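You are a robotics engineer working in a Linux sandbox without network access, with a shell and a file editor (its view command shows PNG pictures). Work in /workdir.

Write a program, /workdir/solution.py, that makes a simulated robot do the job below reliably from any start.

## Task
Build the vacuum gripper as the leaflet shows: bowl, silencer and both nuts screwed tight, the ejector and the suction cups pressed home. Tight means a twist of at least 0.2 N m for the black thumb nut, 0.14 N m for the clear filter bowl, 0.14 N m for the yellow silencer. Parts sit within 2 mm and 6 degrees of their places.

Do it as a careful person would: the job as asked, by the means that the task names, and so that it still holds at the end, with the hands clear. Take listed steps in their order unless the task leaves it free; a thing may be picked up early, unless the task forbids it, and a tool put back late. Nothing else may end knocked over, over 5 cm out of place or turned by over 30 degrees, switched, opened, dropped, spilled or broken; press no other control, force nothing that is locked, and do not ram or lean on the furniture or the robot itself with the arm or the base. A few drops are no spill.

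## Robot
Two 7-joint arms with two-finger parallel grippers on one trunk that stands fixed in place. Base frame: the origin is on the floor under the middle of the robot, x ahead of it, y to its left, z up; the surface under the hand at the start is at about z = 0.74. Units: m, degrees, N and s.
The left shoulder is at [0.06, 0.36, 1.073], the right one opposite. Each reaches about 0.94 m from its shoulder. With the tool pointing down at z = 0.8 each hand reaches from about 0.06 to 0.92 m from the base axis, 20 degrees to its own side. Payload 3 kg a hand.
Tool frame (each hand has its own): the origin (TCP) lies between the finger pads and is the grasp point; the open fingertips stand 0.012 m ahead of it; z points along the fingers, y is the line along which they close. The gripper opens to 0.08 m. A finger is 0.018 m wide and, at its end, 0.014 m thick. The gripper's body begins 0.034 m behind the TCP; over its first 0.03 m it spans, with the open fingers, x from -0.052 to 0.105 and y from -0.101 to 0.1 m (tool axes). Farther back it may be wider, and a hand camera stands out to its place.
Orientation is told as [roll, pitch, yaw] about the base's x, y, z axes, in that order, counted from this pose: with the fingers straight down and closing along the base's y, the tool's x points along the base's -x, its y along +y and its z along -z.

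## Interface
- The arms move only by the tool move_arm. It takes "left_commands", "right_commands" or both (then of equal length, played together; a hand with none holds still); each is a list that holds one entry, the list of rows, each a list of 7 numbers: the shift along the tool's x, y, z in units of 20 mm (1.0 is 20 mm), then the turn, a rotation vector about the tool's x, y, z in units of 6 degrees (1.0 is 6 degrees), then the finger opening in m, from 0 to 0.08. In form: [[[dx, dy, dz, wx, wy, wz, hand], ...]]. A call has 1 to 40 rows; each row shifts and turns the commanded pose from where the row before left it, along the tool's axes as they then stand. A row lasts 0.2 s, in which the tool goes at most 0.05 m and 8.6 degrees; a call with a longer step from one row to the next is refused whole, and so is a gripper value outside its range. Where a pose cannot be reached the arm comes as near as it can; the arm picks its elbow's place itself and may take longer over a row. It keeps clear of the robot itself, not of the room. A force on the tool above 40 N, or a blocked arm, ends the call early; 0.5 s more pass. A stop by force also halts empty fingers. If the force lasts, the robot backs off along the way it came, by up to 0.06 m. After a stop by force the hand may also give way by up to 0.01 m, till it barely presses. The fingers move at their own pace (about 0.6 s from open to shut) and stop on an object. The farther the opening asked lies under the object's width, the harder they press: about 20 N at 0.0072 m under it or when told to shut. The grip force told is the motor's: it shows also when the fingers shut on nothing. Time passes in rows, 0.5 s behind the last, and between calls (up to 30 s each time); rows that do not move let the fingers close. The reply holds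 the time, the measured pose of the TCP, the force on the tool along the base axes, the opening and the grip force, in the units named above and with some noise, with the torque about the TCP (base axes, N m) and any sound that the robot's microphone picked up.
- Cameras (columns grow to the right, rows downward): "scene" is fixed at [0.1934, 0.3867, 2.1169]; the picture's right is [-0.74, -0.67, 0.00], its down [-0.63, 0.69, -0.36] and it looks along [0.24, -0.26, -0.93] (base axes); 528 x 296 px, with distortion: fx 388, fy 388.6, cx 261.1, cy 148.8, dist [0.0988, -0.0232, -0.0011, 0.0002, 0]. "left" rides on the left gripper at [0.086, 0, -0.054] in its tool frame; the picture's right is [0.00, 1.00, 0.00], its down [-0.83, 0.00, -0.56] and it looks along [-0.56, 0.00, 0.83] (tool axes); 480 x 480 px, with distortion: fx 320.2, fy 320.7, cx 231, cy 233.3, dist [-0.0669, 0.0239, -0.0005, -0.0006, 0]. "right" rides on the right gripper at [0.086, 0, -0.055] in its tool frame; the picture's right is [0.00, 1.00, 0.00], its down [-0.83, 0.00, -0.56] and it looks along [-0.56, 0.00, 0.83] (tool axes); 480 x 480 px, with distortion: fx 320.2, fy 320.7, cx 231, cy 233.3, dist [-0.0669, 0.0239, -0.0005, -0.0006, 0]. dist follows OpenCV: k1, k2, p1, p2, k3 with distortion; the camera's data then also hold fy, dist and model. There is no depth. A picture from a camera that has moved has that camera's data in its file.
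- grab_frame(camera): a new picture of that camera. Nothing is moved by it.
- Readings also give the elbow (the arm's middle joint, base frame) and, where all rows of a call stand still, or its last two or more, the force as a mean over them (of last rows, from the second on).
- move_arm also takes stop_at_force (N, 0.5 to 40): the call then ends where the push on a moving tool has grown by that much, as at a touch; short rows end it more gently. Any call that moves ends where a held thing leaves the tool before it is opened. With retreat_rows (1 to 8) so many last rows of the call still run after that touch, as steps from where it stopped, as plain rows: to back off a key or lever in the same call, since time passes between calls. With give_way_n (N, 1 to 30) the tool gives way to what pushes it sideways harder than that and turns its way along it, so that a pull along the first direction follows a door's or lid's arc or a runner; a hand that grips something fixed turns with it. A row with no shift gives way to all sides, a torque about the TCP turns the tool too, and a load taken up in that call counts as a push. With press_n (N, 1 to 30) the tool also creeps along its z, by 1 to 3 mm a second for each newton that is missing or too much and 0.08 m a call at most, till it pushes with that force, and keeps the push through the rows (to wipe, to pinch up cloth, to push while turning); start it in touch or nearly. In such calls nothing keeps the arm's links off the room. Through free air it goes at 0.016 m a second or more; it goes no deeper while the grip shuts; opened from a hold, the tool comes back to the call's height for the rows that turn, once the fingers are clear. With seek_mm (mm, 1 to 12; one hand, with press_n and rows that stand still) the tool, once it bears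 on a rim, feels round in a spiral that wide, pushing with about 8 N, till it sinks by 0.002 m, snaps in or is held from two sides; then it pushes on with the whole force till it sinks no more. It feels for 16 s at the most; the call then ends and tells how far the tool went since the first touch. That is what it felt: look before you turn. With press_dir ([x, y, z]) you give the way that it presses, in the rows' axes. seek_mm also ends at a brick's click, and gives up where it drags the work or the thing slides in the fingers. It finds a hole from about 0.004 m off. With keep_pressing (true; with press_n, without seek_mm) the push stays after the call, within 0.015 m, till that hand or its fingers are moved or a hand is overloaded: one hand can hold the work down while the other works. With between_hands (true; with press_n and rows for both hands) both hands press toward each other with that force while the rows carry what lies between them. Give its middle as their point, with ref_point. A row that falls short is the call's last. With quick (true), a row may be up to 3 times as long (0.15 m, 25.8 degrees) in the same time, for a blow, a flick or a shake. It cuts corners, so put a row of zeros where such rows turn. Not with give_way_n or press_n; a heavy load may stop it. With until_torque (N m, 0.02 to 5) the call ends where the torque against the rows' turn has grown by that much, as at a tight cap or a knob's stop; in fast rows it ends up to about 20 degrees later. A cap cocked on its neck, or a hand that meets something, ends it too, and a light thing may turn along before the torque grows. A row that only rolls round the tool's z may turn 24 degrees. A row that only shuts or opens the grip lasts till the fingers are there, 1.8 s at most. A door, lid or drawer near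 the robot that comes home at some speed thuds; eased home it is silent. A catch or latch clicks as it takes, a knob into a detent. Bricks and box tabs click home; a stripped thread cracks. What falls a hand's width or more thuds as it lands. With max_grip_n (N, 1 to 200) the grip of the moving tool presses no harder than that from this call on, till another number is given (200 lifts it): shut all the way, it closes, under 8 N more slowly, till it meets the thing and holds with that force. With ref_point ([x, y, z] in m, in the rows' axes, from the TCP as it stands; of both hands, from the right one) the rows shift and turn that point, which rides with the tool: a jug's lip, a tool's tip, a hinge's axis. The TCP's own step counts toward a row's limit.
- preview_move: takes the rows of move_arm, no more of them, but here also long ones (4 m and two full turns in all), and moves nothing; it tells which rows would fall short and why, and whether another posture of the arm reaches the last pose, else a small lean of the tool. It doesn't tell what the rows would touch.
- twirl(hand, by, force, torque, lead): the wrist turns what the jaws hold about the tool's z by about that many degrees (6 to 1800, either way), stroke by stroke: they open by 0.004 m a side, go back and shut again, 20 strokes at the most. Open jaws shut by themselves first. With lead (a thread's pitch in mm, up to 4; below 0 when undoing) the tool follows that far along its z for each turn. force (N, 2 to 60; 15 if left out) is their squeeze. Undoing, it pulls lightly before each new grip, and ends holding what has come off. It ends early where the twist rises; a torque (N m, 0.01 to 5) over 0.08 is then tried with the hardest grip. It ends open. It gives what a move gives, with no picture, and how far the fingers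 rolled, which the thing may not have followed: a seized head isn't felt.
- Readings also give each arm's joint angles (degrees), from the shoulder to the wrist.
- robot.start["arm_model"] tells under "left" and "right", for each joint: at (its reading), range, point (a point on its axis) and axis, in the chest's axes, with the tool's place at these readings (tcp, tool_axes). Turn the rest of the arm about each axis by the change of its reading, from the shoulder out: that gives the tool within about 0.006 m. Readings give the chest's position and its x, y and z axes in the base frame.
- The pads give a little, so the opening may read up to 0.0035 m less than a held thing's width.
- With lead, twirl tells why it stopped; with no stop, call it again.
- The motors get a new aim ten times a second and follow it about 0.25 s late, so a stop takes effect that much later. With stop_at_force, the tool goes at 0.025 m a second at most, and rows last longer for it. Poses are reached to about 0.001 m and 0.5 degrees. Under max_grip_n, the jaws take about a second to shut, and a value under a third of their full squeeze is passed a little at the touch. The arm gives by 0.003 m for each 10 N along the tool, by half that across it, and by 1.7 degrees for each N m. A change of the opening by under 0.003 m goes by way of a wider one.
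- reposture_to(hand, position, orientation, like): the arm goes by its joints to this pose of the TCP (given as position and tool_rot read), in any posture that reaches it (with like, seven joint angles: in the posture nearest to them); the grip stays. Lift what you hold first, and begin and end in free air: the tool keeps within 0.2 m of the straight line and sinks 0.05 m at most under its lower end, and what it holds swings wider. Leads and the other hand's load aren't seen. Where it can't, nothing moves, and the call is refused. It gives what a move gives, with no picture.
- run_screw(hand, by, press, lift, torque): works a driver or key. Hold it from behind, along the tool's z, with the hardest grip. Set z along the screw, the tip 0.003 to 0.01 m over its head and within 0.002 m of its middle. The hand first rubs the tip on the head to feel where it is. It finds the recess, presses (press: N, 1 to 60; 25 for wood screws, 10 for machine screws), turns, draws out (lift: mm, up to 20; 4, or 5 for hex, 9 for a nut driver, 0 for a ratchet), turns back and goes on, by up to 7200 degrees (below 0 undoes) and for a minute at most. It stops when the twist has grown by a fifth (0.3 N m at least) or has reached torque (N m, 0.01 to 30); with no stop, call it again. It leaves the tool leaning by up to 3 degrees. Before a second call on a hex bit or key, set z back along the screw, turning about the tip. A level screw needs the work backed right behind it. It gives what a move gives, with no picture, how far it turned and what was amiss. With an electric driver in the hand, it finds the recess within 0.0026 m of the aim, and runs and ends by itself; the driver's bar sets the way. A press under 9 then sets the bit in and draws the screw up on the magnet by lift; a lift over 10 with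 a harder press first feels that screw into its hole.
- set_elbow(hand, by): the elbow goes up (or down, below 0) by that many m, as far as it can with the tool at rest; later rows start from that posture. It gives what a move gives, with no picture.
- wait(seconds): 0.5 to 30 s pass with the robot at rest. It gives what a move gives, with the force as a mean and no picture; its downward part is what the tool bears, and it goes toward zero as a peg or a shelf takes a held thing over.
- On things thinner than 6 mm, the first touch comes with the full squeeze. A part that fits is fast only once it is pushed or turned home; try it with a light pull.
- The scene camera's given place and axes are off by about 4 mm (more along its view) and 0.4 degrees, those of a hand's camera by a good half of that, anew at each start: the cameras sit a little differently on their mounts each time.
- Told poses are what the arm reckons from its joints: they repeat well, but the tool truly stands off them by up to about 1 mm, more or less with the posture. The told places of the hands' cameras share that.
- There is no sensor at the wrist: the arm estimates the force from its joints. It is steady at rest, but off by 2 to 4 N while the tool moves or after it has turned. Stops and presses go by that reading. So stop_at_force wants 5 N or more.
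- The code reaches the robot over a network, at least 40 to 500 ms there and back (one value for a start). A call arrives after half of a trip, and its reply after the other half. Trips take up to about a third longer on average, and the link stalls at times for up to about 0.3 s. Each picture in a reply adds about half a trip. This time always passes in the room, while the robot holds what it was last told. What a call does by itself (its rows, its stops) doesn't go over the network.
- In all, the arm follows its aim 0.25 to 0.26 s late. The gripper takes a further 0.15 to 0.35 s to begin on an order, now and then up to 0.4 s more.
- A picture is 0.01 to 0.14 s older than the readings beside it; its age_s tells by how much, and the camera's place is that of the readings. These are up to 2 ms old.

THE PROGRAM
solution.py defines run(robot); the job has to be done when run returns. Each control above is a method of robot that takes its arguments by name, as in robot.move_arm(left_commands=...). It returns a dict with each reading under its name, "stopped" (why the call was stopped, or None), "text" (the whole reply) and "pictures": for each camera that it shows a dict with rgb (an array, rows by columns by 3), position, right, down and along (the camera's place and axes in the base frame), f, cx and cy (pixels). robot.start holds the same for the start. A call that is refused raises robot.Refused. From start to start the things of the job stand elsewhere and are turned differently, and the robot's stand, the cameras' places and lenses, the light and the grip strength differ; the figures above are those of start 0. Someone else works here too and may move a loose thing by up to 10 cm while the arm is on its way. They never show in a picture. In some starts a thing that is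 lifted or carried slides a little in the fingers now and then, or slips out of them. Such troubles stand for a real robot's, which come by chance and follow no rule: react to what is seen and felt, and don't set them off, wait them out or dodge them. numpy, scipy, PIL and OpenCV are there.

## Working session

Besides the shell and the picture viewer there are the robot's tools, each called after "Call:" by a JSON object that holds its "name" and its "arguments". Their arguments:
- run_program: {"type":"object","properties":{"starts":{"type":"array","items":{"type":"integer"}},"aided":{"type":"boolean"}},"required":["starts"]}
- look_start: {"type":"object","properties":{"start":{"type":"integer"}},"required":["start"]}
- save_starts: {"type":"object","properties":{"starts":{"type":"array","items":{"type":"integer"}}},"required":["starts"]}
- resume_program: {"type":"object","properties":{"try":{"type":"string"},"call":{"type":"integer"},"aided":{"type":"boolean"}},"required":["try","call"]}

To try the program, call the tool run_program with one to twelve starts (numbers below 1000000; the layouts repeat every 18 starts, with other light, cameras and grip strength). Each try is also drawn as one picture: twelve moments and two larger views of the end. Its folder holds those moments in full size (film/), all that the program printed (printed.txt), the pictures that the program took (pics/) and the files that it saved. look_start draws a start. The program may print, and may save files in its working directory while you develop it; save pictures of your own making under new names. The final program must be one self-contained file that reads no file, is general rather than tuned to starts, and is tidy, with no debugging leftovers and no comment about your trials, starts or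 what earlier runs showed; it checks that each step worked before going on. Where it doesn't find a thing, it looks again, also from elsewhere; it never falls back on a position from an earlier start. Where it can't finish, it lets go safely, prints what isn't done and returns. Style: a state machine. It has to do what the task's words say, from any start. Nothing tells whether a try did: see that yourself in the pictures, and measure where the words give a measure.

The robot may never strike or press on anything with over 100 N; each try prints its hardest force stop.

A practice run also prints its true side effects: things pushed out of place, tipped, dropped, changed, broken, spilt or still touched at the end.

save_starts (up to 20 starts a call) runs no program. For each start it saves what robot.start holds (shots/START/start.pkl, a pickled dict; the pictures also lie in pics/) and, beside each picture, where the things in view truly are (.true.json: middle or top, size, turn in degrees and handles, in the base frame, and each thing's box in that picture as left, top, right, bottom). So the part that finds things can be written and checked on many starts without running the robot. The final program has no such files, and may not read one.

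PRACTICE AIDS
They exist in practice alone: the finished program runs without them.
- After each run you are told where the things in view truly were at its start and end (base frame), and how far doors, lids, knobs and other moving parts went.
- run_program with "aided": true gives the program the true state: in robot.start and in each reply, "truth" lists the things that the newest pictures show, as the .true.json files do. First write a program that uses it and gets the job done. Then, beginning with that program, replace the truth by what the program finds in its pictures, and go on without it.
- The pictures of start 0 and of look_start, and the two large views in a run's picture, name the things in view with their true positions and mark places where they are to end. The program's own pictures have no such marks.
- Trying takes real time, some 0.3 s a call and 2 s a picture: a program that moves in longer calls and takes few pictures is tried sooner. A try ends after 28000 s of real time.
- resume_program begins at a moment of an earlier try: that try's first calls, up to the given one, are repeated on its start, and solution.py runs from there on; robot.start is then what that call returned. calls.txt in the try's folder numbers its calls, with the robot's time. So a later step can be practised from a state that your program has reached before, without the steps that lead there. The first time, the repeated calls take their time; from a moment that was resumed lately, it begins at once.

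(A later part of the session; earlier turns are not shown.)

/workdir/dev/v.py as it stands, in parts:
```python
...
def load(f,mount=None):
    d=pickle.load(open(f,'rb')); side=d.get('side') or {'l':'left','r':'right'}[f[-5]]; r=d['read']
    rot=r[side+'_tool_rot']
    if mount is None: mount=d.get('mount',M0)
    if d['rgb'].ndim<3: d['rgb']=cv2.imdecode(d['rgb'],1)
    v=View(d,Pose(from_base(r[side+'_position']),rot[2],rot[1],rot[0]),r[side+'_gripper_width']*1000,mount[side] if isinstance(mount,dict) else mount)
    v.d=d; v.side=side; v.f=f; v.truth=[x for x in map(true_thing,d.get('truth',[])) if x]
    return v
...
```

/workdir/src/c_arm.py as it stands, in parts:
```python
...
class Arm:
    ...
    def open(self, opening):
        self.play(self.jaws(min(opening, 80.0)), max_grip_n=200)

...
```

```bash
cd /workdir; cat src/e_job.py; cat dev/wrap.py
```

```text
# ---------------------------------------------------------------- the job

# Where the hands look from: x, z and tilt, then y for the left hand and for the right one.
STATIONS = ((432, 278, 12, 420, -300), (432, 278, 12, 170, -50), (575, 282, 10, 80, -150),
            (701, 288, 5, 200, -50), (701, 288, 5, 480, -300), (575, 282, 10, 320, -340))
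PATIENCE = 8        # setbacks allowed on one step
TOLERANCE = 2.0     # a part is home if it is no higher than this


class Job:
    """The state machine. Each state is a method that acts, checks and returns the next state."""

    def __init__(self, robot):
        self.arms = Arm(robot, "left"), Arm(robot, "right")
        self.bench = Bench(self.arms)
        self.todo = list(STEPS)
        self.mounted = []           # steps whose parts are on the work, home or not
        self.placed = self.calibrated = False
        self.setbacks = self.surveys = 0
        self.arm = self.arms[0]     # the one that works on the part
        self.load = None            # the thing in its fingers, as it stood on the table
        self.taken_at = None        # the hand's pose when it took that thing
        self.tight = False
        self.hold = None            # that thing's pose in the hand
        self.site = None            # where the part goes
        self.foot = None            # the part's height on the work, as last felt

    @property
    def step(self):
        return self.todo[0]

    def run(self):
        state = self.survey
        while state:
            try:
                state = state()
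            except Setback as setback:
                print(f"Setback in {state.__name__}: {setback}")
                self.setbacks += 1
                state = self.recover if self.setbacks <= PATIENCE else self.finish

    # ---- moves that several states use

    def other(self, arm):
        return self.arms[arm is self.arms[0]]

    def travel(self, arm, goal, settle=0):
        arm.move(*self.bench.way(arm.aim, goal), settle=settle)

    def park(self, arm):
        if apart(arm.aim.at, arm.rest.at) > 10:
            self.travel(arm, arm.rest)
            arm.raise_elbow()

    def look_from(self, arm, pose):
        self.travel(arm, pose, settle=3)
        return arm.look()

    def pick(self, things):
        """Grips one of these things where it stands."""
        for _ in range(3):
            arm, thing, hand = self.bench.grasp(things, whim=10 * self.setbacks)
            self.arm, before = arm, thing.pose.at_height(0)
            self.park(self.other(arm))
            arm.opening = thing.kind.width + 16
            if self.bench.spot(thing, self.look_from(arm, hand.at_height(85))) < 7:
                break
        kind, pose = thing.kind, thing.pose.at_height(0)
        turn = wrap(pose.yaw - before.yaw, 0, 180) if kind.period else 0
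        hand = Pose(Pose(pose.at, turn).place(hand.at - before.at), hand.yaw + turn, hand.tilt)
        arm.move(hand.at_height(kind.height + TIP + 8), step=15)
        self.grip(hand, kind)
        self.load, self.taken_at = thing, hand
        self.hold = Pose(arm.pose.local(pose.at) * (1, 0, 1), 0, -hand.tilt)

    def grip(self, hand, kind):
        """Brings the open fingers down around a thing and shuts them on it."""
        if self.arm.lower(hand.at[2], step=4):
            raise Setback(f"the fingers met something on their way to the {kind.name}")
        self.arm.centre(hand)
        self.arm.shut()
        self.check_grip(kind)

    def holds(self, kind):
        return -4.5 < self.arm.width - kind.width < 2.5

    def check_grip(self, kind):
        if not self.holds(kind):
            raise Setback(f"the {kind.name} is not in the fingers")

    def hand_for(self, foot):
        """The hand's pose with the held part over its site, its foot at this height."""
        return self.arm.unwound(self.site.at_height(foot).hand_for(self.hold))

    def slide_on(self):
        """Lowers the held part till it bears; tells how far it went."""
        before = self.foot
        self.arm.lower(self.hand_for(self.step.rest - 4).at[2])
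        self.foot = self.arm.at[2] - self.hand_for(0).at[2]
        return before - self.foot

    def wiggle(self, radius):
        """Circles the part on the rim that it bears on, with a light push."""
        arm, rows = self.arm, []
        middle = arm.aim.carrying(self.hold).shifted(-1.5 * UP)
        for angle in range(0, 406, 45):
            part = middle.shifted(radius * heading(angle)).turned(radius * heading(2 * angle)[1])
            rows += arm.line(part.hand_for(self.hold))
        arm.play(rows + arm.line(middle.hand_for(self.hold)))

    def turning_hand(self, swing):
        """The hand's pose on a threaded part, turned by a share of its swing."""
        step = self.step
        hand = hand_at(self.site.at + UP * (self.foot + step.kind.grip + 1.5), self.site.yaw)
        return self.arm.unwound(hand).turned(swing * step.swing)

    # ---- states

    def survey(self):
        """Looks over the whole table with both hands, each time from other places."""
        shift = 30 * min(self.surveys, 1) * (heading(120 * self.surveys) + (-1, 1, 0))
        self.surveys += 1
        views = []
        for arm in self.arms:
            self.park(self.other(arm))
            arm.opening = 80.0
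            own = [self.look_from(arm, Pose(vec(x, ys[arm.sign < 0], z) + shift, 0, tilt))
                   for x, z, tilt, *ys in STATIONS]
            if not self.calibrated:
                arm.mount = calibrate(own, arm.mount)
            views += own
        self.bench.take_stock(views, self.mounted)
        return self.choose

    def choose(self):
        if not self.todo:
            return self.finish
        if not self.placed:
            return self.place_body
        if not self.calibrated:
            return self.calibrate_cameras
        return self.check if self.step in self.mounted else self.fetch

    def place_body(self):
        """Sets the body down between the arms."""
        body = self.bench.work
        place = self.bench.work_place()
        self.pick([body])
        arm = self.arm
        goal = Pose(place.at, wrap(place.yaw, arm.aim.yaw, 180)).hand_for(self.hold)
        if not arm.reaches(goal):
            goal = Pose(place.at, goal.yaw + 180).hand_for(self.hold)
        arm.move(*self.bench.way(arm.aim, goal.shifted(8 * UP), height=goal.at[2] + 62), step=20)
        arm.move(goal, step=3)
        self.check_grip(body.kind)
        arm.open(body.kind.width + 16)
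        body.pose = Pose(place.at, body.pose.yaw + goal.yaw - self.taken_at.yaw)
        self.load, self.placed = None, True
        return self.choose

    def calibrate_cameras(self):
        """Each hand looks at the body from three sides, which shows how its camera sits."""
        body = self.bench.work
        for arm in (self.arm, self.other(self.arm)):
            self.park(self.other(arm))
            arm.opening, views = 56.0, []
            for turn in (-70, 0, 70):
                yaw = arm.outward(body.pose.at) - arm.sign * (45 + turn)
                views.append(self.look_from(arm, Pose(body.pose.at + 150 * UP, yaw)))
            self.bench.spot(body, views[1])
            arm.mount = calibrate(views, arm.mount, body)
        self.calibrated = True
        return self.choose

    def fetch(self):
        kind = self.step.kind
        parts = [thing for thing in self.bench.loose if thing.kind is kind]
        if not parts:
            raise Setback(f"no {kind.name} is in sight")
        self.pick(parts)
        return self.aim

    def aim(self):
        """Carries the part over its site and looks where exactly that is."""
        arm, step = self.arm, self.step
        site = step.on(self.bench.work.pose).pose
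        turns = range(0, 360, step.kind.period or 15)
        yaw = self.bench.yaw_at(arm, site, self.hold, step.kind.width + 9, turns)
        view = self.look_from(arm, Pose(site.at, yaw).at_height(92).hand_for(self.hold))
        self.check_grip(step.kind)
        seen = self.bench.site(step, view, [Thing(step.kind, arm.pose.carrying(self.hold))])
        self.site = seen.turned(yaw - site.yaw)
        return self.insert

    def insert(self):
        """Lowers the part into or onto its site, and wiggles it where it catches."""
        step, radius = self.step, 1.0
        self.foot = step.entry + 3
        self.arm.move(self.hand_for(step.entry + 14), step=12)
        if self.arm.lower(self.hand_for(self.foot).at[2], step=3):
            raise Setback(f"the {step.kind.name} touched too early")
        self.arm.centre(self.hand_for(self.foot))
        self.slide_on()
        while self.foot > step.rest + 1.2 and radius < 3.5:
            self.wiggle(radius)
            radius = 1.0 if self.slide_on() > 3 else radius + 1
        self.check_grip(step.kind)
        if self.foot > max(step.rest + 1.2, step.entry - 12):
            raise Setback(f"the {step.kind.name} does not go on")
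        return self.press if step.seat < step.rest and not step.pitch else self.release

    def press(self):
        """Pushes the part on in small steps till it has snapped in. The arm yields outward as it pushes."""
        arm, start, snapped = self.arm, self.arm.aim, False
        outward, home = heading(arm.outward(start.at)), self.hand_for(self.step.seat).at[2]
        for z in np.arange(start.at[2] - 2, home - 12, -2):
            arm.move(start.at_height(z).shifted(-0.35 * max(0.0, arm.at[2] - z - 1) * outward))
            if snapped or arm.push > 22 or arm.at[2] < home - 3:
                break
            snapped = arm.heard("snap", "click")
        arm.move(start.at_height(arm.at[2]))
        return self.release

    def release(self):
        arm = self.arm
        arm.move(arm.aim.at_height(arm.at[2]))
        arm.open(self.step.kind.width + 9)
        if self.load:
            self.bench.loose.remove(self.load)
            self.mounted.append(self.step)
            self.load = None
        arm.move(arm.aim.at_height(105), step=12)
        return self.steady if self.step.pitch else self.check

    def steady(self):
        """One hand holds the body by its far end, and the other gets ready to turn the part."""
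        step, work = self.step, self.bench.work
        self.arm = arm = self.arms[int(work.pose.place((step.x, 0, 0))[1] < work.pose.at[1])]
        holder, far_end = self.other(arm), vec(-np.sign(step.x) * STUD, 0, 0)
        self.park(arm)
        holder.opening = 40.0

        def facing(either):
            return wrap(work.pose.yaw, -90 * either.sign, 180)

        def holding(tilt):
            hand = Pose(work.pose.place(far_end), facing(holder), tilt).at_height(50 if step.kind is NUT else 45)
            return hand.shifted((8 if step.kind is NUT else 5) * hand.axes[:, 2])

        self.bench.spot(work, self.look_from(holder, holding(0).at_height(110)))
        points = self.bench.obstacles(work)
        hand = cheapest([(abs(tilt + 30), holding(tilt)) for tilt in (-30, -26, -22)],
                        lambda hand: crowding(2 + room_for_hand(hand, 40, points)))
        holder.move(hand.at_height(90))
        holder.raise_elbow()
        holder.centre(hand)
        holder.shut()
        if holder.width < 3:
            raise Setback("the holding hand missed the stud")
        arm.opening = step.kind.width + 9
        view = self.look_from(arm, Pose(step.on(work.pose).pose.at, facing(arm)).at_height(110))
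        self.site = replace(self.bench.site(step, view, [Thing(fingers(holder.width), holder.pose)]), yaw=facing(arm))
        arm.move(self.turning_hand(0).shifted(25 * UP), step=12)
        self.grip(self.turning_hand(0), step.kind)
        return self.run_down

    def run_down(self):
        """Spins the part down its thread with quick, light strokes, to just short of its seat."""
        arm, step, rows = self.arm, self.step, []
        lead = step.pitch * 2 * step.swing / 360
        count = int((min(self.foot, step.rest) - step.seat) / lead) - 1
        for stroke in range(count):
            rows += arm.jaws(step.kind.width + 7) + arm.line(self.turning_hand(1), swing=23.8)
            rows += arm.jaws(step.kind.width - 5.5)
            rows += arm.line(self.turning_hand(-1).shifted(-UP * (1.5 if stroke < 3 else 0.3)), swing=23.8)
            self.foot -= lead
            if stroke % 3 == 2 or stroke == count - 1:
                arm.play(rows, max_grip_n=200)
                self.check_grip(step.kind)
                rows = []
        return self.tighten

    def tighten(self):
        """Turns on till the twist has risen in two strokes running, then till the fingers slip on the part."""
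        arm, step = self.arm, self.step
        risen = 0
        for stroke in range(16):
            arm.open(step.kind.width + 7)
            arm.play(arm.line(replace(arm.aim, yaw=self.turning_hand(1).yaw), swing=23.8))
            arm.centre(self.turning_hand(1))
            arm.shut()
            self.check_grip(step.kind)
            self.foot = max(step.seat, self.foot - step.pitch * 2 * step.swing / 360)
            rows = arm.line(arm.aim.turned(-2 * step.swing), swing=16)
            if risen < 2:
                risen = risen + 1 if arm.play_until(rows, until_torque=0.25) else 0
            else:
                arm.play(rows)
                risen += 1
            if risen == 4:
                break
        arm.open(step.kind.width + 9)
        arm.move(self.turning_hand(0))
        arm.move(arm.aim.at_height(110), step=12)
        self.other(arm).open(40)
        self.tight = risen == 4
        return self.check

    def check(self):
        """Feels with the fingertips whether the part is there and home."""
        arm, step, kind = self.arm, self.step, self.step.kind
        self.park(self.other(arm))
        site = step.on(self.bench.work.pose).pose
        self.hold = Pose(-UP * (kind.top + TIP))
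        yaw = self.bench.yaw_at(arm, site, self.hold, kind.width / 2, range(0, 360, kind.period or 15))
        arm.opening = kind.width + 9
        self.site = self.bench.site(step, self.look_from(arm, Pose(site.at, yaw).at_height(115))).turned(yaw - site.yaw)
        arm.open(kind.width / 2)
        arm.move(self.hand_for(step.entry + 4), step=12)
        arm.lower(self.hand_for(step.seat - 8).at[2], step=2)
        self.foot = arm.at[2] - TIP - kind.top
        arm.move(arm.aim.shifted(8 * UP))
        if self.foot < step.seat - 2.5:
            self.mounted.remove(step)
            raise Setback(f"the {kind.name} is not on the work")
        if self.foot > step.seat + TOLERANCE or (step.pitch and not self.tight):
            self.setbacks += 1
            print(f"The {kind.name} is not home yet")
            if self.setbacks > PATIENCE:
                return self.finish
            return self.steady if step.pitch and self.foot < step.rest + 1.2 else self.take_again
        self.bench.work.kind = assembly(self.mounted)
        self.todo.pop(0)
        self.setbacks, self.tight = 0, False
        return self.choose

    def take_again(self):
        """Grips a part that stands too high on the work."""
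        arm, kind = self.arm, self.step.kind
        self.hold = Pose(vec(-35 * (kind is BAR), 0, -kind.grip - PAD))
        arm.open(kind.width + 12)
        arm.move(self.hand_for(self.foot).at_height(arm.aim.at[2] + 20), step=12)
        self.grip(self.hand_for(self.foot), kind)
        return self.insert

    def let_go(self):
        """Puts back what the working hand has taken, opens both hands and lifts them clear."""
        for arm in (self.arm, self.other(self.arm)):
            if arm is self.arm and self.load:
                load, self.load = self.load, None
                if self.holds(load.kind):
                    self.travel(arm, self.taken_at.shifted(15 * UP))
                    arm.lower(self.taken_at.at[2] - 3)
            arm.open(max(arm.opening, arm.width + 10))
            arm.move(arm.aim.at_height(max(TRAVEL, arm.aim.at[2])), step=12)

    def recover(self):
        self.let_go()
        return self.survey

    def finish(self):
        for action in (self.let_go, *(partial(self.park, arm) for arm in self.arms)):
            with suppress(Setback):
                action()
        left = ", ".join(step.kind.name for step in self.todo)
        print(f"Not done: {left}." if left else "The vacuum gripper is built.")


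def run(robot):
    Job(robot).run()


# ======== development wrapper
import pickle, time, traceback
np.set_printoptions(suppress=True, precision=1, linewidth=250)
_N = {'body':'body','filter element':'element','filter bowl':'bowl','ejector':'ejector','silencer':'silencer','cross bar':'bar','thumb nut':'nut','suction cup':'cup'}
class Spy:
    def __init__(s, r): s.r=r; s.start=r.start; s.Refused=r.Refused; s.n=0; s.truth=[]; s.t=0; s.f=open('calls.log','w'); s.job=None; s.state=''; s.pics=0
    def __getattr__(s, name):
        def call(**k):
            try: o=getattr(s.r,name)(**k)
            except s.r.Refused as e:
                print('   REFUSED',name,e); raise
            s.n+=1; s.truth=o.get('truth',s.truth); s.t=o.get('t',s.t)
            if name=='grab_frame': s.pic=o['pictures'][k['camera']]; return o
            if name=='preview_move': return o
            side=k.get('hand') or ('left' if 'left_commands' in k else 'right')
            opts={a:b for a,b in k.items() if 'commands' not in a}
            extra={a:b for a,b in o.items() if not a.startswith(('left_','right_','chest','stopped')) and a not in('text','t','truth','pictures') and 'allow' not in a and 'so far' not in a and name!='set_elbow'}
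            at=from_base(o[side+'_position'])
            line='%d %.1f %s %s %s n%d %s at%s rot%s F%s Tz%s w%.1f g%.0f j%s %s %s %s'%(s.n,s.t,s.state,name[:4],side[0],len(k.get(side+'_commands',[[]])[0]),opts or '',at,o[side+'_tool_rot'],o[side+'_ft_force'],o[side+'_torque'][2],o[side+'_gripper_width']*1000,o[side+'_gripper_force'],np.int32(o[side+'_joint angles']),extra or '',(o['stopped'] or '')[:150],s.rel(at))
            print(line,file=s.f,flush=True)
            if extra and not (list(extra)==['heard'] and extra['heard']=='snap'): print('   NOTE',s.n,s.t,s.state,str(extra)[:300])
            return o
        return call
    def near(s,name,at): return min((t for t in s.truth if name in t['name']),key=lambda t:np.linalg.norm(from_base(t['centre'])-at),default=None)
    def rel(s,at):
        if not s.job or not s.job.todo: return ''
        t=s.near(_N[s.job.step.kind.name] if s.job.placed else 'body',at); B=s.near('body',at); x=''
        if t: x+='| part-tcp%s foot %.0f yaw %d tilt %d'%(from_base(t['centre'])-at,t['foot_top_z'][0]*1000-740,t['yaw'],t['tilt'])
        if B: x+=' body%s %d'%(from_base(B['centre'])[:2],B['yaw'])
        return x
def _state(name):
    f=getattr(Job,name)
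    def g(self,*a):
        SPY.state=name; c=time.process_time(); n=SPY.n
        try: pickle.dump({k:v for k,v in self.__dict__.items()},open('job_%04d_%s.pkl'%(n,name),'wb')) if name in SAVE else 0
        except Exception as e: print('nosave',e)
        try: return f(self,*a)
        finally:
            print('%4d %6.1f %-10s %-8s %s foot %s w%.1f cpu%.1f %s'%(n,SPY.t,name[:10],_N[self.step.kind.name] if self.todo else '',self.arm.side[0],None if self.foot is None else round(self.foot,1),self.arm.width,time.process_time()-c,SPY.rel(self.arm.at) if name!='check' else ''),flush=True)
    g.__name__=name; setattr(Job,name,g)
Arm.__getstate__=lambda s:{k:({a:b for a,b in v.items() if a!='pictures'} if k=='reply' else v) for k,v in s.__dict__.items() if k!='robot'}
_look=Arm.look
def look(self):
    v=_look(self); j=SPY.job; d=dict(SPY.pic); d['rgb']=cv2.imencode('.png',np.asarray(d['rgb']))[1]
    P=lambda p:None if p is None else (p.at,p.yaw,p.tilt)
    d.update(truth=SPY.truth,side=self.side,mount=self.mount,read={k:x for k,x in self.reply.items() if k not in('pictures','truth','arm_model')},hold=P(j.hold),work=P(j.bench.work and j.bench.work.pose),step=len(STEPS)-len(j.todo),mounted=[STEPS.index(m) for m in j.mounted],loose=[(t.kind.name,P(t.pose)) for t in j.bench.loose])
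    pickle.dump(d,open('v%04d_%s.pkl'%(SPY.n,SPY.state),'wb')); return v
Arm.look=look
_spot=Bench.spot
def spot(self,thing,view,blockers=()):
    try: r=_spot(self,thing,view,blockers); return r
    finally:
        t=SPY.near(_N[thing.kind.name],thing.middle)
        print('        spot %s L%.2f z%.1f'%(_N[thing.kind.name],likeness(thing,view,blockers),thing.pose.at[2]),'err',t and (thing.pose.at-from_base(t['centre']))[:2] if not thing.pose.tilt else t and (thing.middle-from_base(t['centre'])),t and t['tilt'])
Bench.spot=spot
_wig=Job.wiggle
def wiggle(self,r): print('        wiggle',r,'at foot %.1f'%self.foot,SPY.rel(self.arm.at)); return _wig(self,r)
Job.wiggle=wiggle
SAVE=()
def run(robot):
    global SPY, STEPS
    if not SCREW:
        STEPS=tuple(replace(s,seat=s.rest,pitch=0) if s.pitch else s for s in STEPS)
    for n in STATES: _state(n)
    SPY=Spy(robot); job=SPY.job=Job(SPY)
    if SKIP:
        rec=Job.recover
        def recover(self):
            r=rec(self)
            if self.setbacks>=3 and self.placed: print('SKIPPED',self.step.kind.name); self.todo.pop(0); self.setbacks=0
            return r
        Job.recover=recover
    try:
        job.run()
        if FINAL:
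            job.survey(); print('final',job.bench.work.pose,[(t.kind.name,t.pose.at) for t in job.bench.loose])
    except Exception: traceback.print_exc(file=__import__('sys').stdout)
    print('\n'*2500)
STATES='survey place_body calibrate_cameras fetch aim insert press release steady run_down tighten check take_again recover finish'.split()
SCREW=True; SKIP=False; FINAL=False
```

```bash
cd /workdir; cat dev/ev.py dev/moved.py dev/cl.sh dev/fk.py dev/v.py dev/t9.py; ls runs | tail -8; ls runs/020*57* | head -30
```

```text
# events per run: setbacks, wiggles, in-hand changes
import sys,re,glob,numpy as np
for d in sys.argv[1:]:
    print('==',d)
    L=[l.rstrip() for l in open(d+'/printed.txt') if l.strip()]
    for i,l in enumerate(L):
        if re.search('Setback|SKIP|not home|Trace|Error|REFUSED|Not done|is built|crack|thud',l): print('  ',L[i-1][:12],l[:150])
    print('   wiggles',' '.join(re.sub(r' +wiggle (\S+) at foot (\S+).*',r'\2/\1',l) for l in L if 'wiggle' in l))
    print('   checks',' '.join(l.split()[6 if 'foot' in l.split()[5] else 5] for l in L if re.match(r' *\d+ +[\d.]+ check',l)))
    prev=None
    for l in open(d+'/calls.log'):
        m=re.search(r'rot\[(.*?)\].* w([\d.-]+) g(\d+).*part-tcp\[(.*?)\] foot (\S+) yaw (\S+) tilt (\d+)',l)
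        if not m: prev=None; continue
        st=l.split()[2]; rot=eval(m[1]); w=float(m[2]); g=int(m[3]); p=np.array(m[4].split(),float)
        from scipy.spatial.transform import Rotation as R
        q=p@R.from_euler('xyz',rot,degrees=True).as_matrix(); cur=(q,int(m[7]),w,l.split()[4])
        if g>8 and st in('fetch','aim','insert','place_body','recover'):
            if prev and prev[3]==cur[3] and (np.linalg.norm(q-prev[0])>2 or abs(cur[1]-prev[1])>2 or abs(w-prev[2])>2): print('   INHAND',' '.join(l.split()[:6]),'w%.0f>%.0f'%(prev[2],w),(q-prev[0]).round(1),'tilt',prev[1],'>',cur[1],'foot',m[5])
            prev=cur
        else: prev=None
# things that changed place without being the held part
import sys,glob,pickle,numpy as np
for d in sys.argv[1:]:
    known=[]; print('==',d)
    for f in sorted(glob.glob(d+'/v*.pkl')):
        D=pickle.load(open(f,'rb')); n=int(f.split('/')[-1][1:5])
        for t in D['truth']:
            c=np.array(t['centre'])
            if t['foot_top_z'][0]>0.7495 or 'leaf' in t['name']: continue
            if not any(u['name']==t['name'] and np.linalg.norm(c-u['centre'])<.008 for u in known):
                if n>30: print('  ',f.split('/')[-1],'step',D['step'],t['name'],t['centre'],'yaw',t['yaw'],'tilt',t['tilt'])
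                known.append(t)
# cl.sh run from to : compact call log
awk -v a=$2 -v b=$3 '$1>=a && $1<=b' runs/$1/calls.log | sed -E "s/ j\[[^]]*\]//; s/\{'stops so far[^}]*\}//; s/stopped in row ([0-9]+) \([a-z ]*\): (.{0,40})[^|]*/ST\1 \2 /; s/'stop_at_force'/saf/; s/'max_grip_n'/mg/; s/ move / /; s/ +/ /g; s/part-tcp//; s/the force on the tool //" | cut -c1-${4:-200}
import re,numpy as np,pickle,sys
from scipy.spatial.transform import Rotation as R
AM=pickle.load(open('/workdir/shots/0/start.pkl','rb'))['arm_model']
def fk(side,q):
    m=AM[side]; P=np.array(m['point']+[m['tcp']]); A=np.array(m['axis'])
    for i in range(7):
        r=R.from_rotvec(A[i]*np.radians(q[i]-m['at'][i])); P[i+1:]=P[i]+r.apply(P[i+1:]-P[i]); A[i+1:]=r.apply(A[i+1:]) if i<6 else A[i+1:]
    return P*1000+(0,0,333)
def swivel(side,q):
    P=fk(side,q); u=P[5]-P[1]; u/=np.linalg.norm(u); up=np.array([0,0,1.])-u*u[2]; up/=np.linalg.norm(up); e=P[3]-P[1]
    return np.degrees(np.arctan2(e@np.cross(up,u),e@up))*(1 if side=='left' else -1),P
if __name__=='__main__':
    for l in open('/workdir/runs/%s/calls.log'%sys.argv[1]):
        w=l.split()
        if w[4]!=sys.argv[2] or not int(sys.argv[3])<=int(w[0])<=int(sys.argv[4]) or (int(w[5][1:])<8 and w[3]=='move') or 'stop_at' in l: continue
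        q=np.array(re.search(r' j\[(.*?)\]',l)[1].split(),float); s,P=swivel({'l':'left','r':'right'}[w[4]],q)
        print(w[0],w[2][:4],w[3][:3],P[7].round().astype(int),re.search(r'rot\[.*?, .*?, (.*?)\]',l)[1],'sw %.0f'%s,'ey %.0f'%P[3][1])
import pickle,glob,sys,time,os
sys.path.insert(0,'/workdir/dev')
for _f in ('a_geom','b1_things','b2_vision','c_arm','d_bench','e_job'): exec(compile(open('/workdir/src/%s.py'%_f).read(),'/workdir/src/%s.py'%_f,'exec'))
from mont import mont
np.set_printoptions(suppress=True,precision=2,linewidth=200)
KN={'body':BODY,'element':FILTER,'bowl':BOWL,'ejector':EJECTOR,'silencer':SILENCER,'bar':BAR,'nut':NUT,'cup':CUP,'stand':STAND}
def true_thing(t):
    for n,k in KN.items():
        if n in t['name']:
            return Thing(k,Pose(vec(t['centre'][0]*1000,t['centre'][1]*1000,t['foot_top_z'][0]*1000-740),t['yaw']+(90 if k in(BAR,STAND) else 0)))
M0=vec(-85.7,0,54.3,0,0,0)
def load(f,mount=None):
    d=pickle.load(open(f,'rb')); side=d.get('side') or {'l':'left','r':'right'}[f[-5]]; r=d['read']
    rot=r[side+'_tool_rot']
    if mount is None: mount=d.get('mount',M0)
    if d['rgb'].ndim<3: d['rgb']=cv2.imdecode(d['rgb'],1)
    v=View(d,Pose(from_base(r[side+'_position']),rot[2],rot[1],rot[0]),r[side+'_gripper_width']*1000,mount[side] if isinstance(mount,dict) else mount)
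    v.d=d; v.side=side; v.f=f; v.truth=[x for x in map(true_thing,d.get('truth',[])) if x]
    return v
def draw(v,things,scale=3,crop=None,blockers=()):
    im=cv2.resize(v.d['rgb'][...,::-1],None,fx=scale,fy=scale,interpolation=cv2.INTER_CUBIC)
    for t in things:
        o=Outline(v,t,3,blockers)
        for p,s in zip(o.pixels,o.support): cv2.circle(im,tuple(int(x) for x in np.round((p+.5)*scale-.5)),1,(0,255,0) if s else (255,0,255),-1)
    if crop:
        c=v.project(things[0].middle); im=cv2.getRectSubPix(im,(crop,crop),tuple(float(x) for x in np.round(c*scale)))
    return im
# offline: stock taking + work place + grasp plans on the survey pictures
exec(open('dev/v.py').read())
for _f in ('c_arm','d_bench','e_job'): exec(compile(open('/workdir/src/%s.py'%_f).read(),'/workdir/src/%s.py'%_f,'exec'))
class R: pass
ims=[]
for s in map(int,sys.argv[1:]):
    R.start=pickle.load(open('shots/%d/start.pkl'%(s%18),'rb')); arms=Arm(R,'left'),Arm(R,'right'); B=Bench(arms)
    vs=[load(f) for f in sorted(glob.glob('runs/01[34]_start%d/s??.pkl'%s))]
    for side in('left','right'): calibrate([v for v in vs if v.side==side],M0)
    t0=time.process_time(); B.take_stock(vs,[]); t1=time.process_time(); P=B.work_place(); t2=time.process_time()
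    out='%d n%d place %s %.0f |'%(s%18,len(B.loose),P.at[:2],P.yaw)
    im=np.uint8(np.clip(B.table.margins*3,0,120)+100*(B.table.margins>0))[...,None].repeat(3,2)
    def dots(pts,c):
        for p in ((pts-Table.CORNER)/5).astype(int):
            if 0<=p[0]<240 and 0<=p[1]<340: im[p[0],p[1]]=c
    dots(B.obstacles(),(0,0,200))
    a,t,h=B.grasp([B.work]); B.work.pose=P; dots(B.work.surface,(0,160,0)); ims.append(im[::-1,::-1])
    for i,st in enumerate(STEPS):
        a,t,h=B.grasp([t for t in B.loose if t.kind is st.kind]); room=room_for_hand(h,t.kind.width+16,B.obstacles(t))
        hold=Pose(h.local(t.pose.at_height(0).at),0,-h.tilt); B.loose.remove(t)
        if "-v" in os.environ.get("V",""): print(i,a.side,h,[(a.wrist_turn(st.on(P).pose.turned(u).hand_for(hold)),a.stretch(st.on(P).pose.turned(u).hand_for(hold))) for u in(0,180)],P)
        y=B.yaw_at(a,st.on(P).pose,hold,t.kind.width+9,range(0,360,t.kind.period or 15)); B.work.kind=assembly(STEPS[:i+1])
        out+=' %s%d%s>%d'%(a.side[0].upper(),h.tilt,'(%d)'%room if room<12 else '',wrap(y))
    print(out,'| %.1f %.1f %.1f'%(t1-t0,t2-t1,time.process_time()-t2),flush=True)
mont(ims,5,'view/a.png')
018_start41
018_start48
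018_start50
019_start0
020_start54
020_start55
020_start56
020_start57
calls.log
calls.txt
film
film.png
pics
printed.txt
solution.py
v0004_survey.pkl
v0006_survey.pkl
v0008_survey.pkl
v0010_survey.pkl
v0012_survey.pkl
v0014_survey.pkl
v0018_survey.pkl
v0020_survey.pkl
v0022_survey.pkl
v0024_survey.pkl
v0026_survey.pkl
v0028_survey.pkl
v0032_place_body.pkl
v0045_calibrate_cameras.pkl
v0047_calibrate_cameras.pkl
v0049_calibrate_cameras.pkl
v0053_calibrate_cameras.pkl
v0055_calibrate_cameras.pkl
v0057_calibrate_cameras.pkl
v0059_fetch.pkl
v0066_aim.pkl
v0076_check.pkl
v0082_fetch.pkl
```

```bash
cd /workdir; python - <<'E'
import pickle,numpy as np
d=pickle.load(open('shots/18/start.pkl','rb'))
print(d.keys())
for s in ('left','right'):
    m=d['arm_model'][s]
    for k,v in m.items(): print(s,k,np.round(np.array(v),3).tolist())
E
ls shots; cat shots/18/pics/*scene.true.json | head -c 1500
```

```text
0
1
10
11
12
13
14
15
16
17
2
3
4
5
6
7
8
9Traceback (most recent call last):
  File "<stdin>", line 2, in <module>
FileNotFoundError: [Errno 2] No such file or directory: 'shots/18/start.pkl'
cat: 'shots/18/pics/*scene.true.json': No such file or directory
```

```bash
cd /workdir; python - <<'E'
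import pickle,numpy as np
d=pickle.load(open('shots/0/start.pkl','rb'))
print(d.keys())
for s in ('left','right'):
    m=d['arm_model'][s]
    for k,v in m.items(): print(s,k,np.round(np.array(v),3).tolist())
for i in range(18):
    d=pickle.load(open('shots/%d/start.pkl'%i,'rb'))
    print(i,d['left_position'],d['right_position'],d['chest position'],d['left_joint angles'],d['right_joint angles'])
E
python dev/fk.py 020_start56 r 0 400 | head -90
```

```text
dict_keys(['stopped', 'text', 't', 'left_position', 'left_tool_rot', 'left_ft_force', 'left_torque', 'left_gripper_width', 'left_gripper_force', 'left_joint angles', 'left_elbow', 'right_position', 'right_tool_rot', 'right_ft_force', 'right_torque', 'right_gripper_width', 'right_gripper_force', 'right_joint angles', 'right_elbow', 'chest position', 'chest axes', 'pictures', 'arm_model'])
left at [14.38, -3.8, 6.16, 128.51, 0.41, 55.38, 20.32]
left range [[-164.0, 164.0], [-99.0, 99.0], [-164.0, 164.0], [6.0, 174.0], [-164.0, 164.0], [-33.0, 179.0], [-209.0, 119.0]]
left point [[0.06, 0.36, 0.0], [0.06, 0.36, 0.0], [0.04, 0.365, 0.315], [0.117, 0.336, 0.321], [0.457, 0.21, 0.17], [0.457, 0.21, 0.17], [0.539, 0.18, 0.063]]
left axis [[0.0, 0.0, -1.0], [0.248, 0.969, 0.0], [0.064, -0.016, -0.998], [0.351, 0.936, 0.007], [-0.771, 0.284, 0.57], [0.347, 0.938, 0.001], [0.001, -0.002, 1.0]]
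1 surv mov [ 342 -363  278] 0.0 sw 3 ey -371
2 surv set [ 342 -360  278] 0.0 sw 2 ey -369
19 surv mov [444 -57 281] 0.0 sw -1 ey -315
21 surv mov [ 585 -163  289] 0.2 sw 1 ey -323
23 surv mov [702 -50 296] 0.1 sw 6 ey -270
25 surv mov [ 704 -309  299] 0.1 sw 2 ey -351
27 surv mov [ 580 -342  286] 0.0 sw 0 ey -357
29 plac mov [ 342 -360  278] 0.0 sw -1 ey -355
30 plac set [ 342 -360  278] 0.0 sw -1 ey -355
50 cali mov [430 103 151] 27.7 sw 11 ey -243
52 cali mov [429 108 153] 97.5 sw 16 ey -259
54 cali mov [432 105 154] 167.7 sw 25 ey -285
56 fetc mov [ 346 -362  285] 0.1 sw -35 ey -201
57 fetc set [ 340 -362  279] 0.1 sw -9 ey -318
82 fetc mov [ 433 -160   88] 49.1 sw 3 ey -318
88 surv mov [ 340 -362  278] 0.0 sw -10 ey -314
89 surv set [ 340 -362  278] 0.0 sw -10 ey -314
104 surv mov [ 389 -244  276] -0.2 sw -10 ey -326
106 surv mov [390   7 279] -0.2 sw -1 ey -302
108 surv mov [533 -94 289] -0.2 sw 4 ey -322
110 surv mov [668  -6 300] -0.2 sw 17 ey -286
112 surv mov [ 656 -236  298] -0.2 sw 8 ey -362
114 surv mov [ 536 -279  286] 0.0 sw -2 ey -340
116 fetc mov [ 373 -132   90] 51.6 sw 4 ey -317
125 aim mov [424  86 129] 90.2 sw 19 ey -273
137 chec mov [429  80 116] 90.2 sw 19 ey -271
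143 fetc mov [ 343 -357  284] -0.1 sw -20 ey -269
144 fetc set [ 338 -359  278] -0.1 sw -15 ey -293
177 fetc mov [705 -24  99] 48.8 sw 21 ey -287
185 aim mov [427 132 137] 105.3 sw 23 ey -256
195 chec mov [424 136 124] 105.3 sw 23 ey -250
201 fetc mov [ 344 -360  286] 0.2 sw -22 ey -259
202 fetc set [ 343 -362  282] 0.1 sw -6 ey -332
312 fetc mov [ 630 -194   97] 38.8 sw 6 ey -328
319 aim mov [488  29 113] 105.2 sw 12 ey -272
335 chec mov [491  31 122] 105.2 sw 12 ey -273
345 surv mov [ 347 -361  284] 0.1 sw -13 ey -300
346 surv set [ 342 -362  278] 0.1 sw -2 ey -351
361 surv mov [ 391 -305  277] 0.0 sw -4 ey -351
363 surv mov [401 -51 282] 0.0 sw -4 ey -318
365 surv mov [ 534 -150  290] -0.2 sw 1 ey -327
367 surv mov [663 -52 291] -0.2 sw 9 ey -290
369 surv mov [ 658 -304  298] -0.2 sw 2 ey -356
371 surv mov [ 536 -333  283] 0.0 sw -1 ey -353
373 fetc mov [ 728 -212   96] 23.4 sw 9 ey -337
383 aim mov [495  31 119] 105.0 sw 14 ey -280
387 reco mov [ 734 -218   43] 23.5 sw 7 ey -331
390 reco mov [ 730 -223  150] 23.4 sw 6 ey -336
393 surv mov [ 342 -360  277] -0.1 sw -5 ey -337
394 surv set [ 342 -360  277] -0.1 sw -5 ey -337Traceback (most recent call last):
    return bound(*args, **kwds)
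numpy._core._exceptions._UFuncOutputCastingError: Cannot cast ufunc 'multiply' output from dtype('float64') to dtype('bool') with casting rule 'same_kind'

During handling of the above exception, another exception occurred:

Traceback (most recent call last):
  File "<stdin>", line 6, in <module>
numpy._core._exceptions._UFuncOutputCastingError: Cannot cast ufunc 'multiply' output from dtype('float64') to dtype('bool') with casting rule 'same_kind'
```

View /workdir/runs/020_start54/film.png

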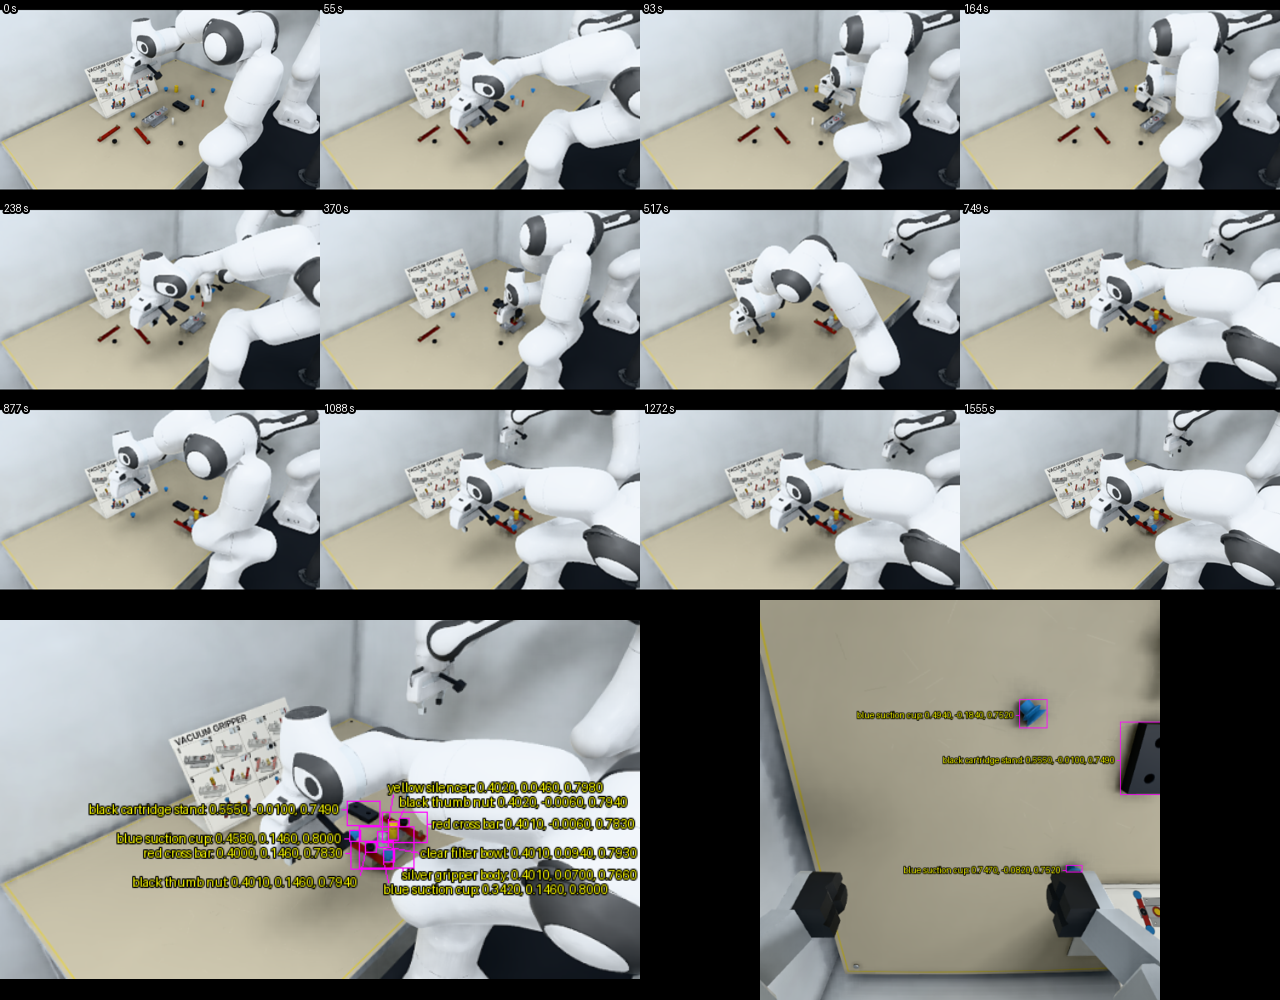

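```bash
cd /workdir; python dev/fk.py 020_start56 r 400 1400 | awk '{ if ($(NF-2)>25 || $(NF-2)<-25 || prev) print; prev=($(NF-2)>25 || $(NF-2)<-25)}' | head -50; echo; for s in 54 55 57; do for a in l r; do echo $s $a; python dev/fk.py 020_start$s $a 0 1400 | awk '{ if ($(NF-2)>35 || $(NF-2)<-35) print}' | head -12; done; done
```

```text
632 aim mov [494 186 113] -150.0 sw 45 ey -246
657 surv mov [ 387 -167  231] 73.5 sw 28 ey -499
662 surv mov [ 390 -169  232] 72.6 sw 25 ey -488

54 l
261 aim mov [404  -7 105] 135.9 sw 41 ey 393
278 fetc mov [343 438 283] 0.1 sw 58 ey 573
332 surv mov [341 437 277] -0.1 sw 55 ey 562
333 surv set [345 440 284] -0.1 sw 36 ey 480
374 surv mov [346 442 286] 0.0 sw 57 ey 564
408 surv mov [341 437 277] 0.4 sw 55 ey 562
409 surv set [345 440 284] 0.3 sw 36 ey 480
430 surv mov [391 477 279] 0.0 sw 38 ey 524
442 surv mov [341 437 277] -0.2 sw 55 ey 562
443 surv set [348 440 286] -0.2 sw 36 ey 480
495 surv mov [393 420 280] -0.2 sw 39 ey 537
507 surv mov [343 436 277] 0.0 sw 57 ey 568
54 r
58 fetc mov [ 342 -359  281] 0.1 sw -37 ey -190
55 l
161 fetc mov [650   4  92] -44.9 sw -38 ey 108
241 fetc mov [796 218 100] -3.0 sw -40 ey 203
271 fetc mov [738 394  93] -23.4 sw -48 ey 208
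294 fetc mov [778 285  91] -22.7 sw -47 ey 196
331 surv mov [392 423 283] 0.0 sw -36 ey 178
333 surv mov [389 173 283] -0.1 sw -50 ey 153
335 surv mov [538  82 291] -0.1 sw -46 ey 130
337 surv mov [658 211 295] -0.1 sw -47 ey 154
339 surv mov [660 479 291] -0.1 sw -44 ey 234
341 surv mov [533 327 289] 0.2 sw -46 ey 151
343 surv mov [343 443 285] -0.2 sw -50 ey 109
498 surv mov [340 439 281] 0.1 sw -36 ey 158
55 r
57 l
253 fetc mov [610  28  95] -51.2 sw -42 ey 93
425 surv mov [346 441 288] -0.1 sw -37 ey 156
57 r
566 surv mov [ 345 -359  283] -0.3 sw -45 ey -158
882 surv mov [ 342 -360  283] -0.1 sw -40 ey -178
```

```bash
cd /workdir; grep -h -i "repos" -r runs/0*/calls.txt | head -5; grep -h "" runs/020_start56/calls.txt | sed -n 1,6p; python - <<'E'
import pickle,numpy as np
for i in range(18):
    d=pickle.load(open('shots/%d/start.pkl'%i,'rb'))
    print(i,d['left_position'],d['right_position'],d['chest position'],d['arm_model']['right']['range'][6],d['right_joint angles'])
E
```

```text
1 2.4 s move_arm
2 3.3 s set_elbow
3 5.7 s move_arm
4 5.8 s grab_frame
5 8.7 s move_arm
6 8.8 s grab_frame
0 [0.5391, 0.1803, 1.0355] [0.6344, -0.2332, 1.0658] [-0.0, -0.0002, 1.073] [-209.0, 119.0] [7.9, 7.2, 4.7, 110.3, -0.7, 62.6, 12.9]
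1 [0.541, 0.3141, 1.0552] [0.6339, -0.2433, 1.035] [-0.0001, -0.0001, 1.073] [-209.0, 119.0] [6.8, 8.4, 4.8, 113.3, -0.8, 58.4, 12.0]
2 [0.5273, 0.2724, 1.0227] [0.5185, -0.2162, 1.0099] [0.0001, 0.0, 1.073] [-209.0, 119.0] [11.6, -7.1, 5.7, 136.5, 0.9, 50.6, 16.7]
3 [0.4769, 0.2331, 1.0102] [0.6106, -0.1893, 1.0483] [0.0001, -0.0001, 1.0729] [-209.0, 119.0] [12.4, 6.1, 5.0, 114.3, -0.7, 59.7, 17.6]
4 [0.4518, 0.2435, 1.0714] [0.5212, -0.2213, 1.0538] [0.0002, 0.0002, 1.0732] [-209.0, 119.0] [11.2, -10.1, 5.4, 132.7, 1.1, 57.4, 15.8]
5 [0.5153, 0.2313, 1.0015] [0.4963, -0.2392, 1.0096] [0.0001, -0.0001, 1.073] [-209.0, 119.0] [8.7, -11.8, 6.7, 141.5, 1.8, 50.3, 14.1]
6 [0.6537, 0.1465, 1.0576] [0.5064, -0.2749, 1.0223] [0.0002, -0.0001, 1.0731] [-209.0, 119.0] [5.5, -12.5, 5.1, 140.2, 1.4, 52.2, 9.8]
7 [0.4821, 0.34, 1.0626] [0.4829, -0.0367, 1.0423] [0.0001, 0.0, 1.0729] [-209.0, 119.0] [28.5, -0.8, 8.9, 123.9, 0.1, 57.1, 37.1]
8 [0.4781, 0.2027, 1.0001] [0.5774, -0.2392, 1.0918] [0.0, 0.0001, 1.0729] [-209.0, 119.0] [8.0, -3.7, 5.0, 119.8, 0.4, 63.9, 12.9]
9 [0.5853, 0.2365, 1.0292] [0.6089, -0.2757, 1.0531] [0.0, 0.0001, 1.073] [-209.0, 119.0] [4.9, 2.3, 3.9, 118.5, -0.2, 59.2, 8.8]
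10 [0.5166, 0.2196, 1.001] [0.557, -0.236, 1.0003] [-0.0001, -0.0001, 1.073] [-209.0, 119.0] [9.8, -1.0, 4.2, 131.0, 0.1, 50.0, 13.9]
11 [0.519, 0.1641, 0.9971] [0.4892, -0.2484, 1.087] [0.0001, 0.0, 1.0731] [-209.0, 119.0] [5.6, -18.9, 8.3, 136.3, 3.0, 62.5, 12.1]
12 [0.5944, 0.2117, 1.0346] [0.4987, -0.3169, 1.0632] [-0.0001, -0.0001, 1.073] [-209.0, 119.0] [0.8, -17.9, 4.6, 139.1, 1.7, 58.8, 4.3]
13 [0.5185, 0.1873, 1.0243] [0.5671, -0.2644, 1.0234] [0.0001, 0.0001, 1.073] [-209.0, 119.0] [5.9, -2.3, 4.8, 128.7, 0.2, 53.6, 10.4]
14 [0.6013, 0.2964, 0.9916] [0.5516, -0.1374, 1.0417] [-0.0, 0.0001, 1.0731] [-209.0, 119.0] [20.2, 0.3, 4.1, 122.7, 0.0, 57.0, 24.3]
15 [0.6257, 0.2523, 1.0491] [0.5699, -0.3147, 1.0286] [0.0001, 0.0002, 1.0728] [-209.0, 119.0] [3.1, -3.3, 1.9, 129.0, 0.1, 54.3, 4.9]
16 [0.573, 0.1241, 0.9931] [0.5646, -0.3596, 1.0769] [-0.0, -0.0, 1.0729] [-209.0, 119.0] [-0.8, -7.5, 0.7, 126.4, 0.1, 61.2, -0.1]
17 [0.6409, 0.1817, 1.0846] [0.478, -0.273, 1.047] [0.0, 0.0, 1.0731] [-209.0, 119.0] [5.7, -19.3, 5.9, 142.9, 2.3, 56.4, 9.9]
```

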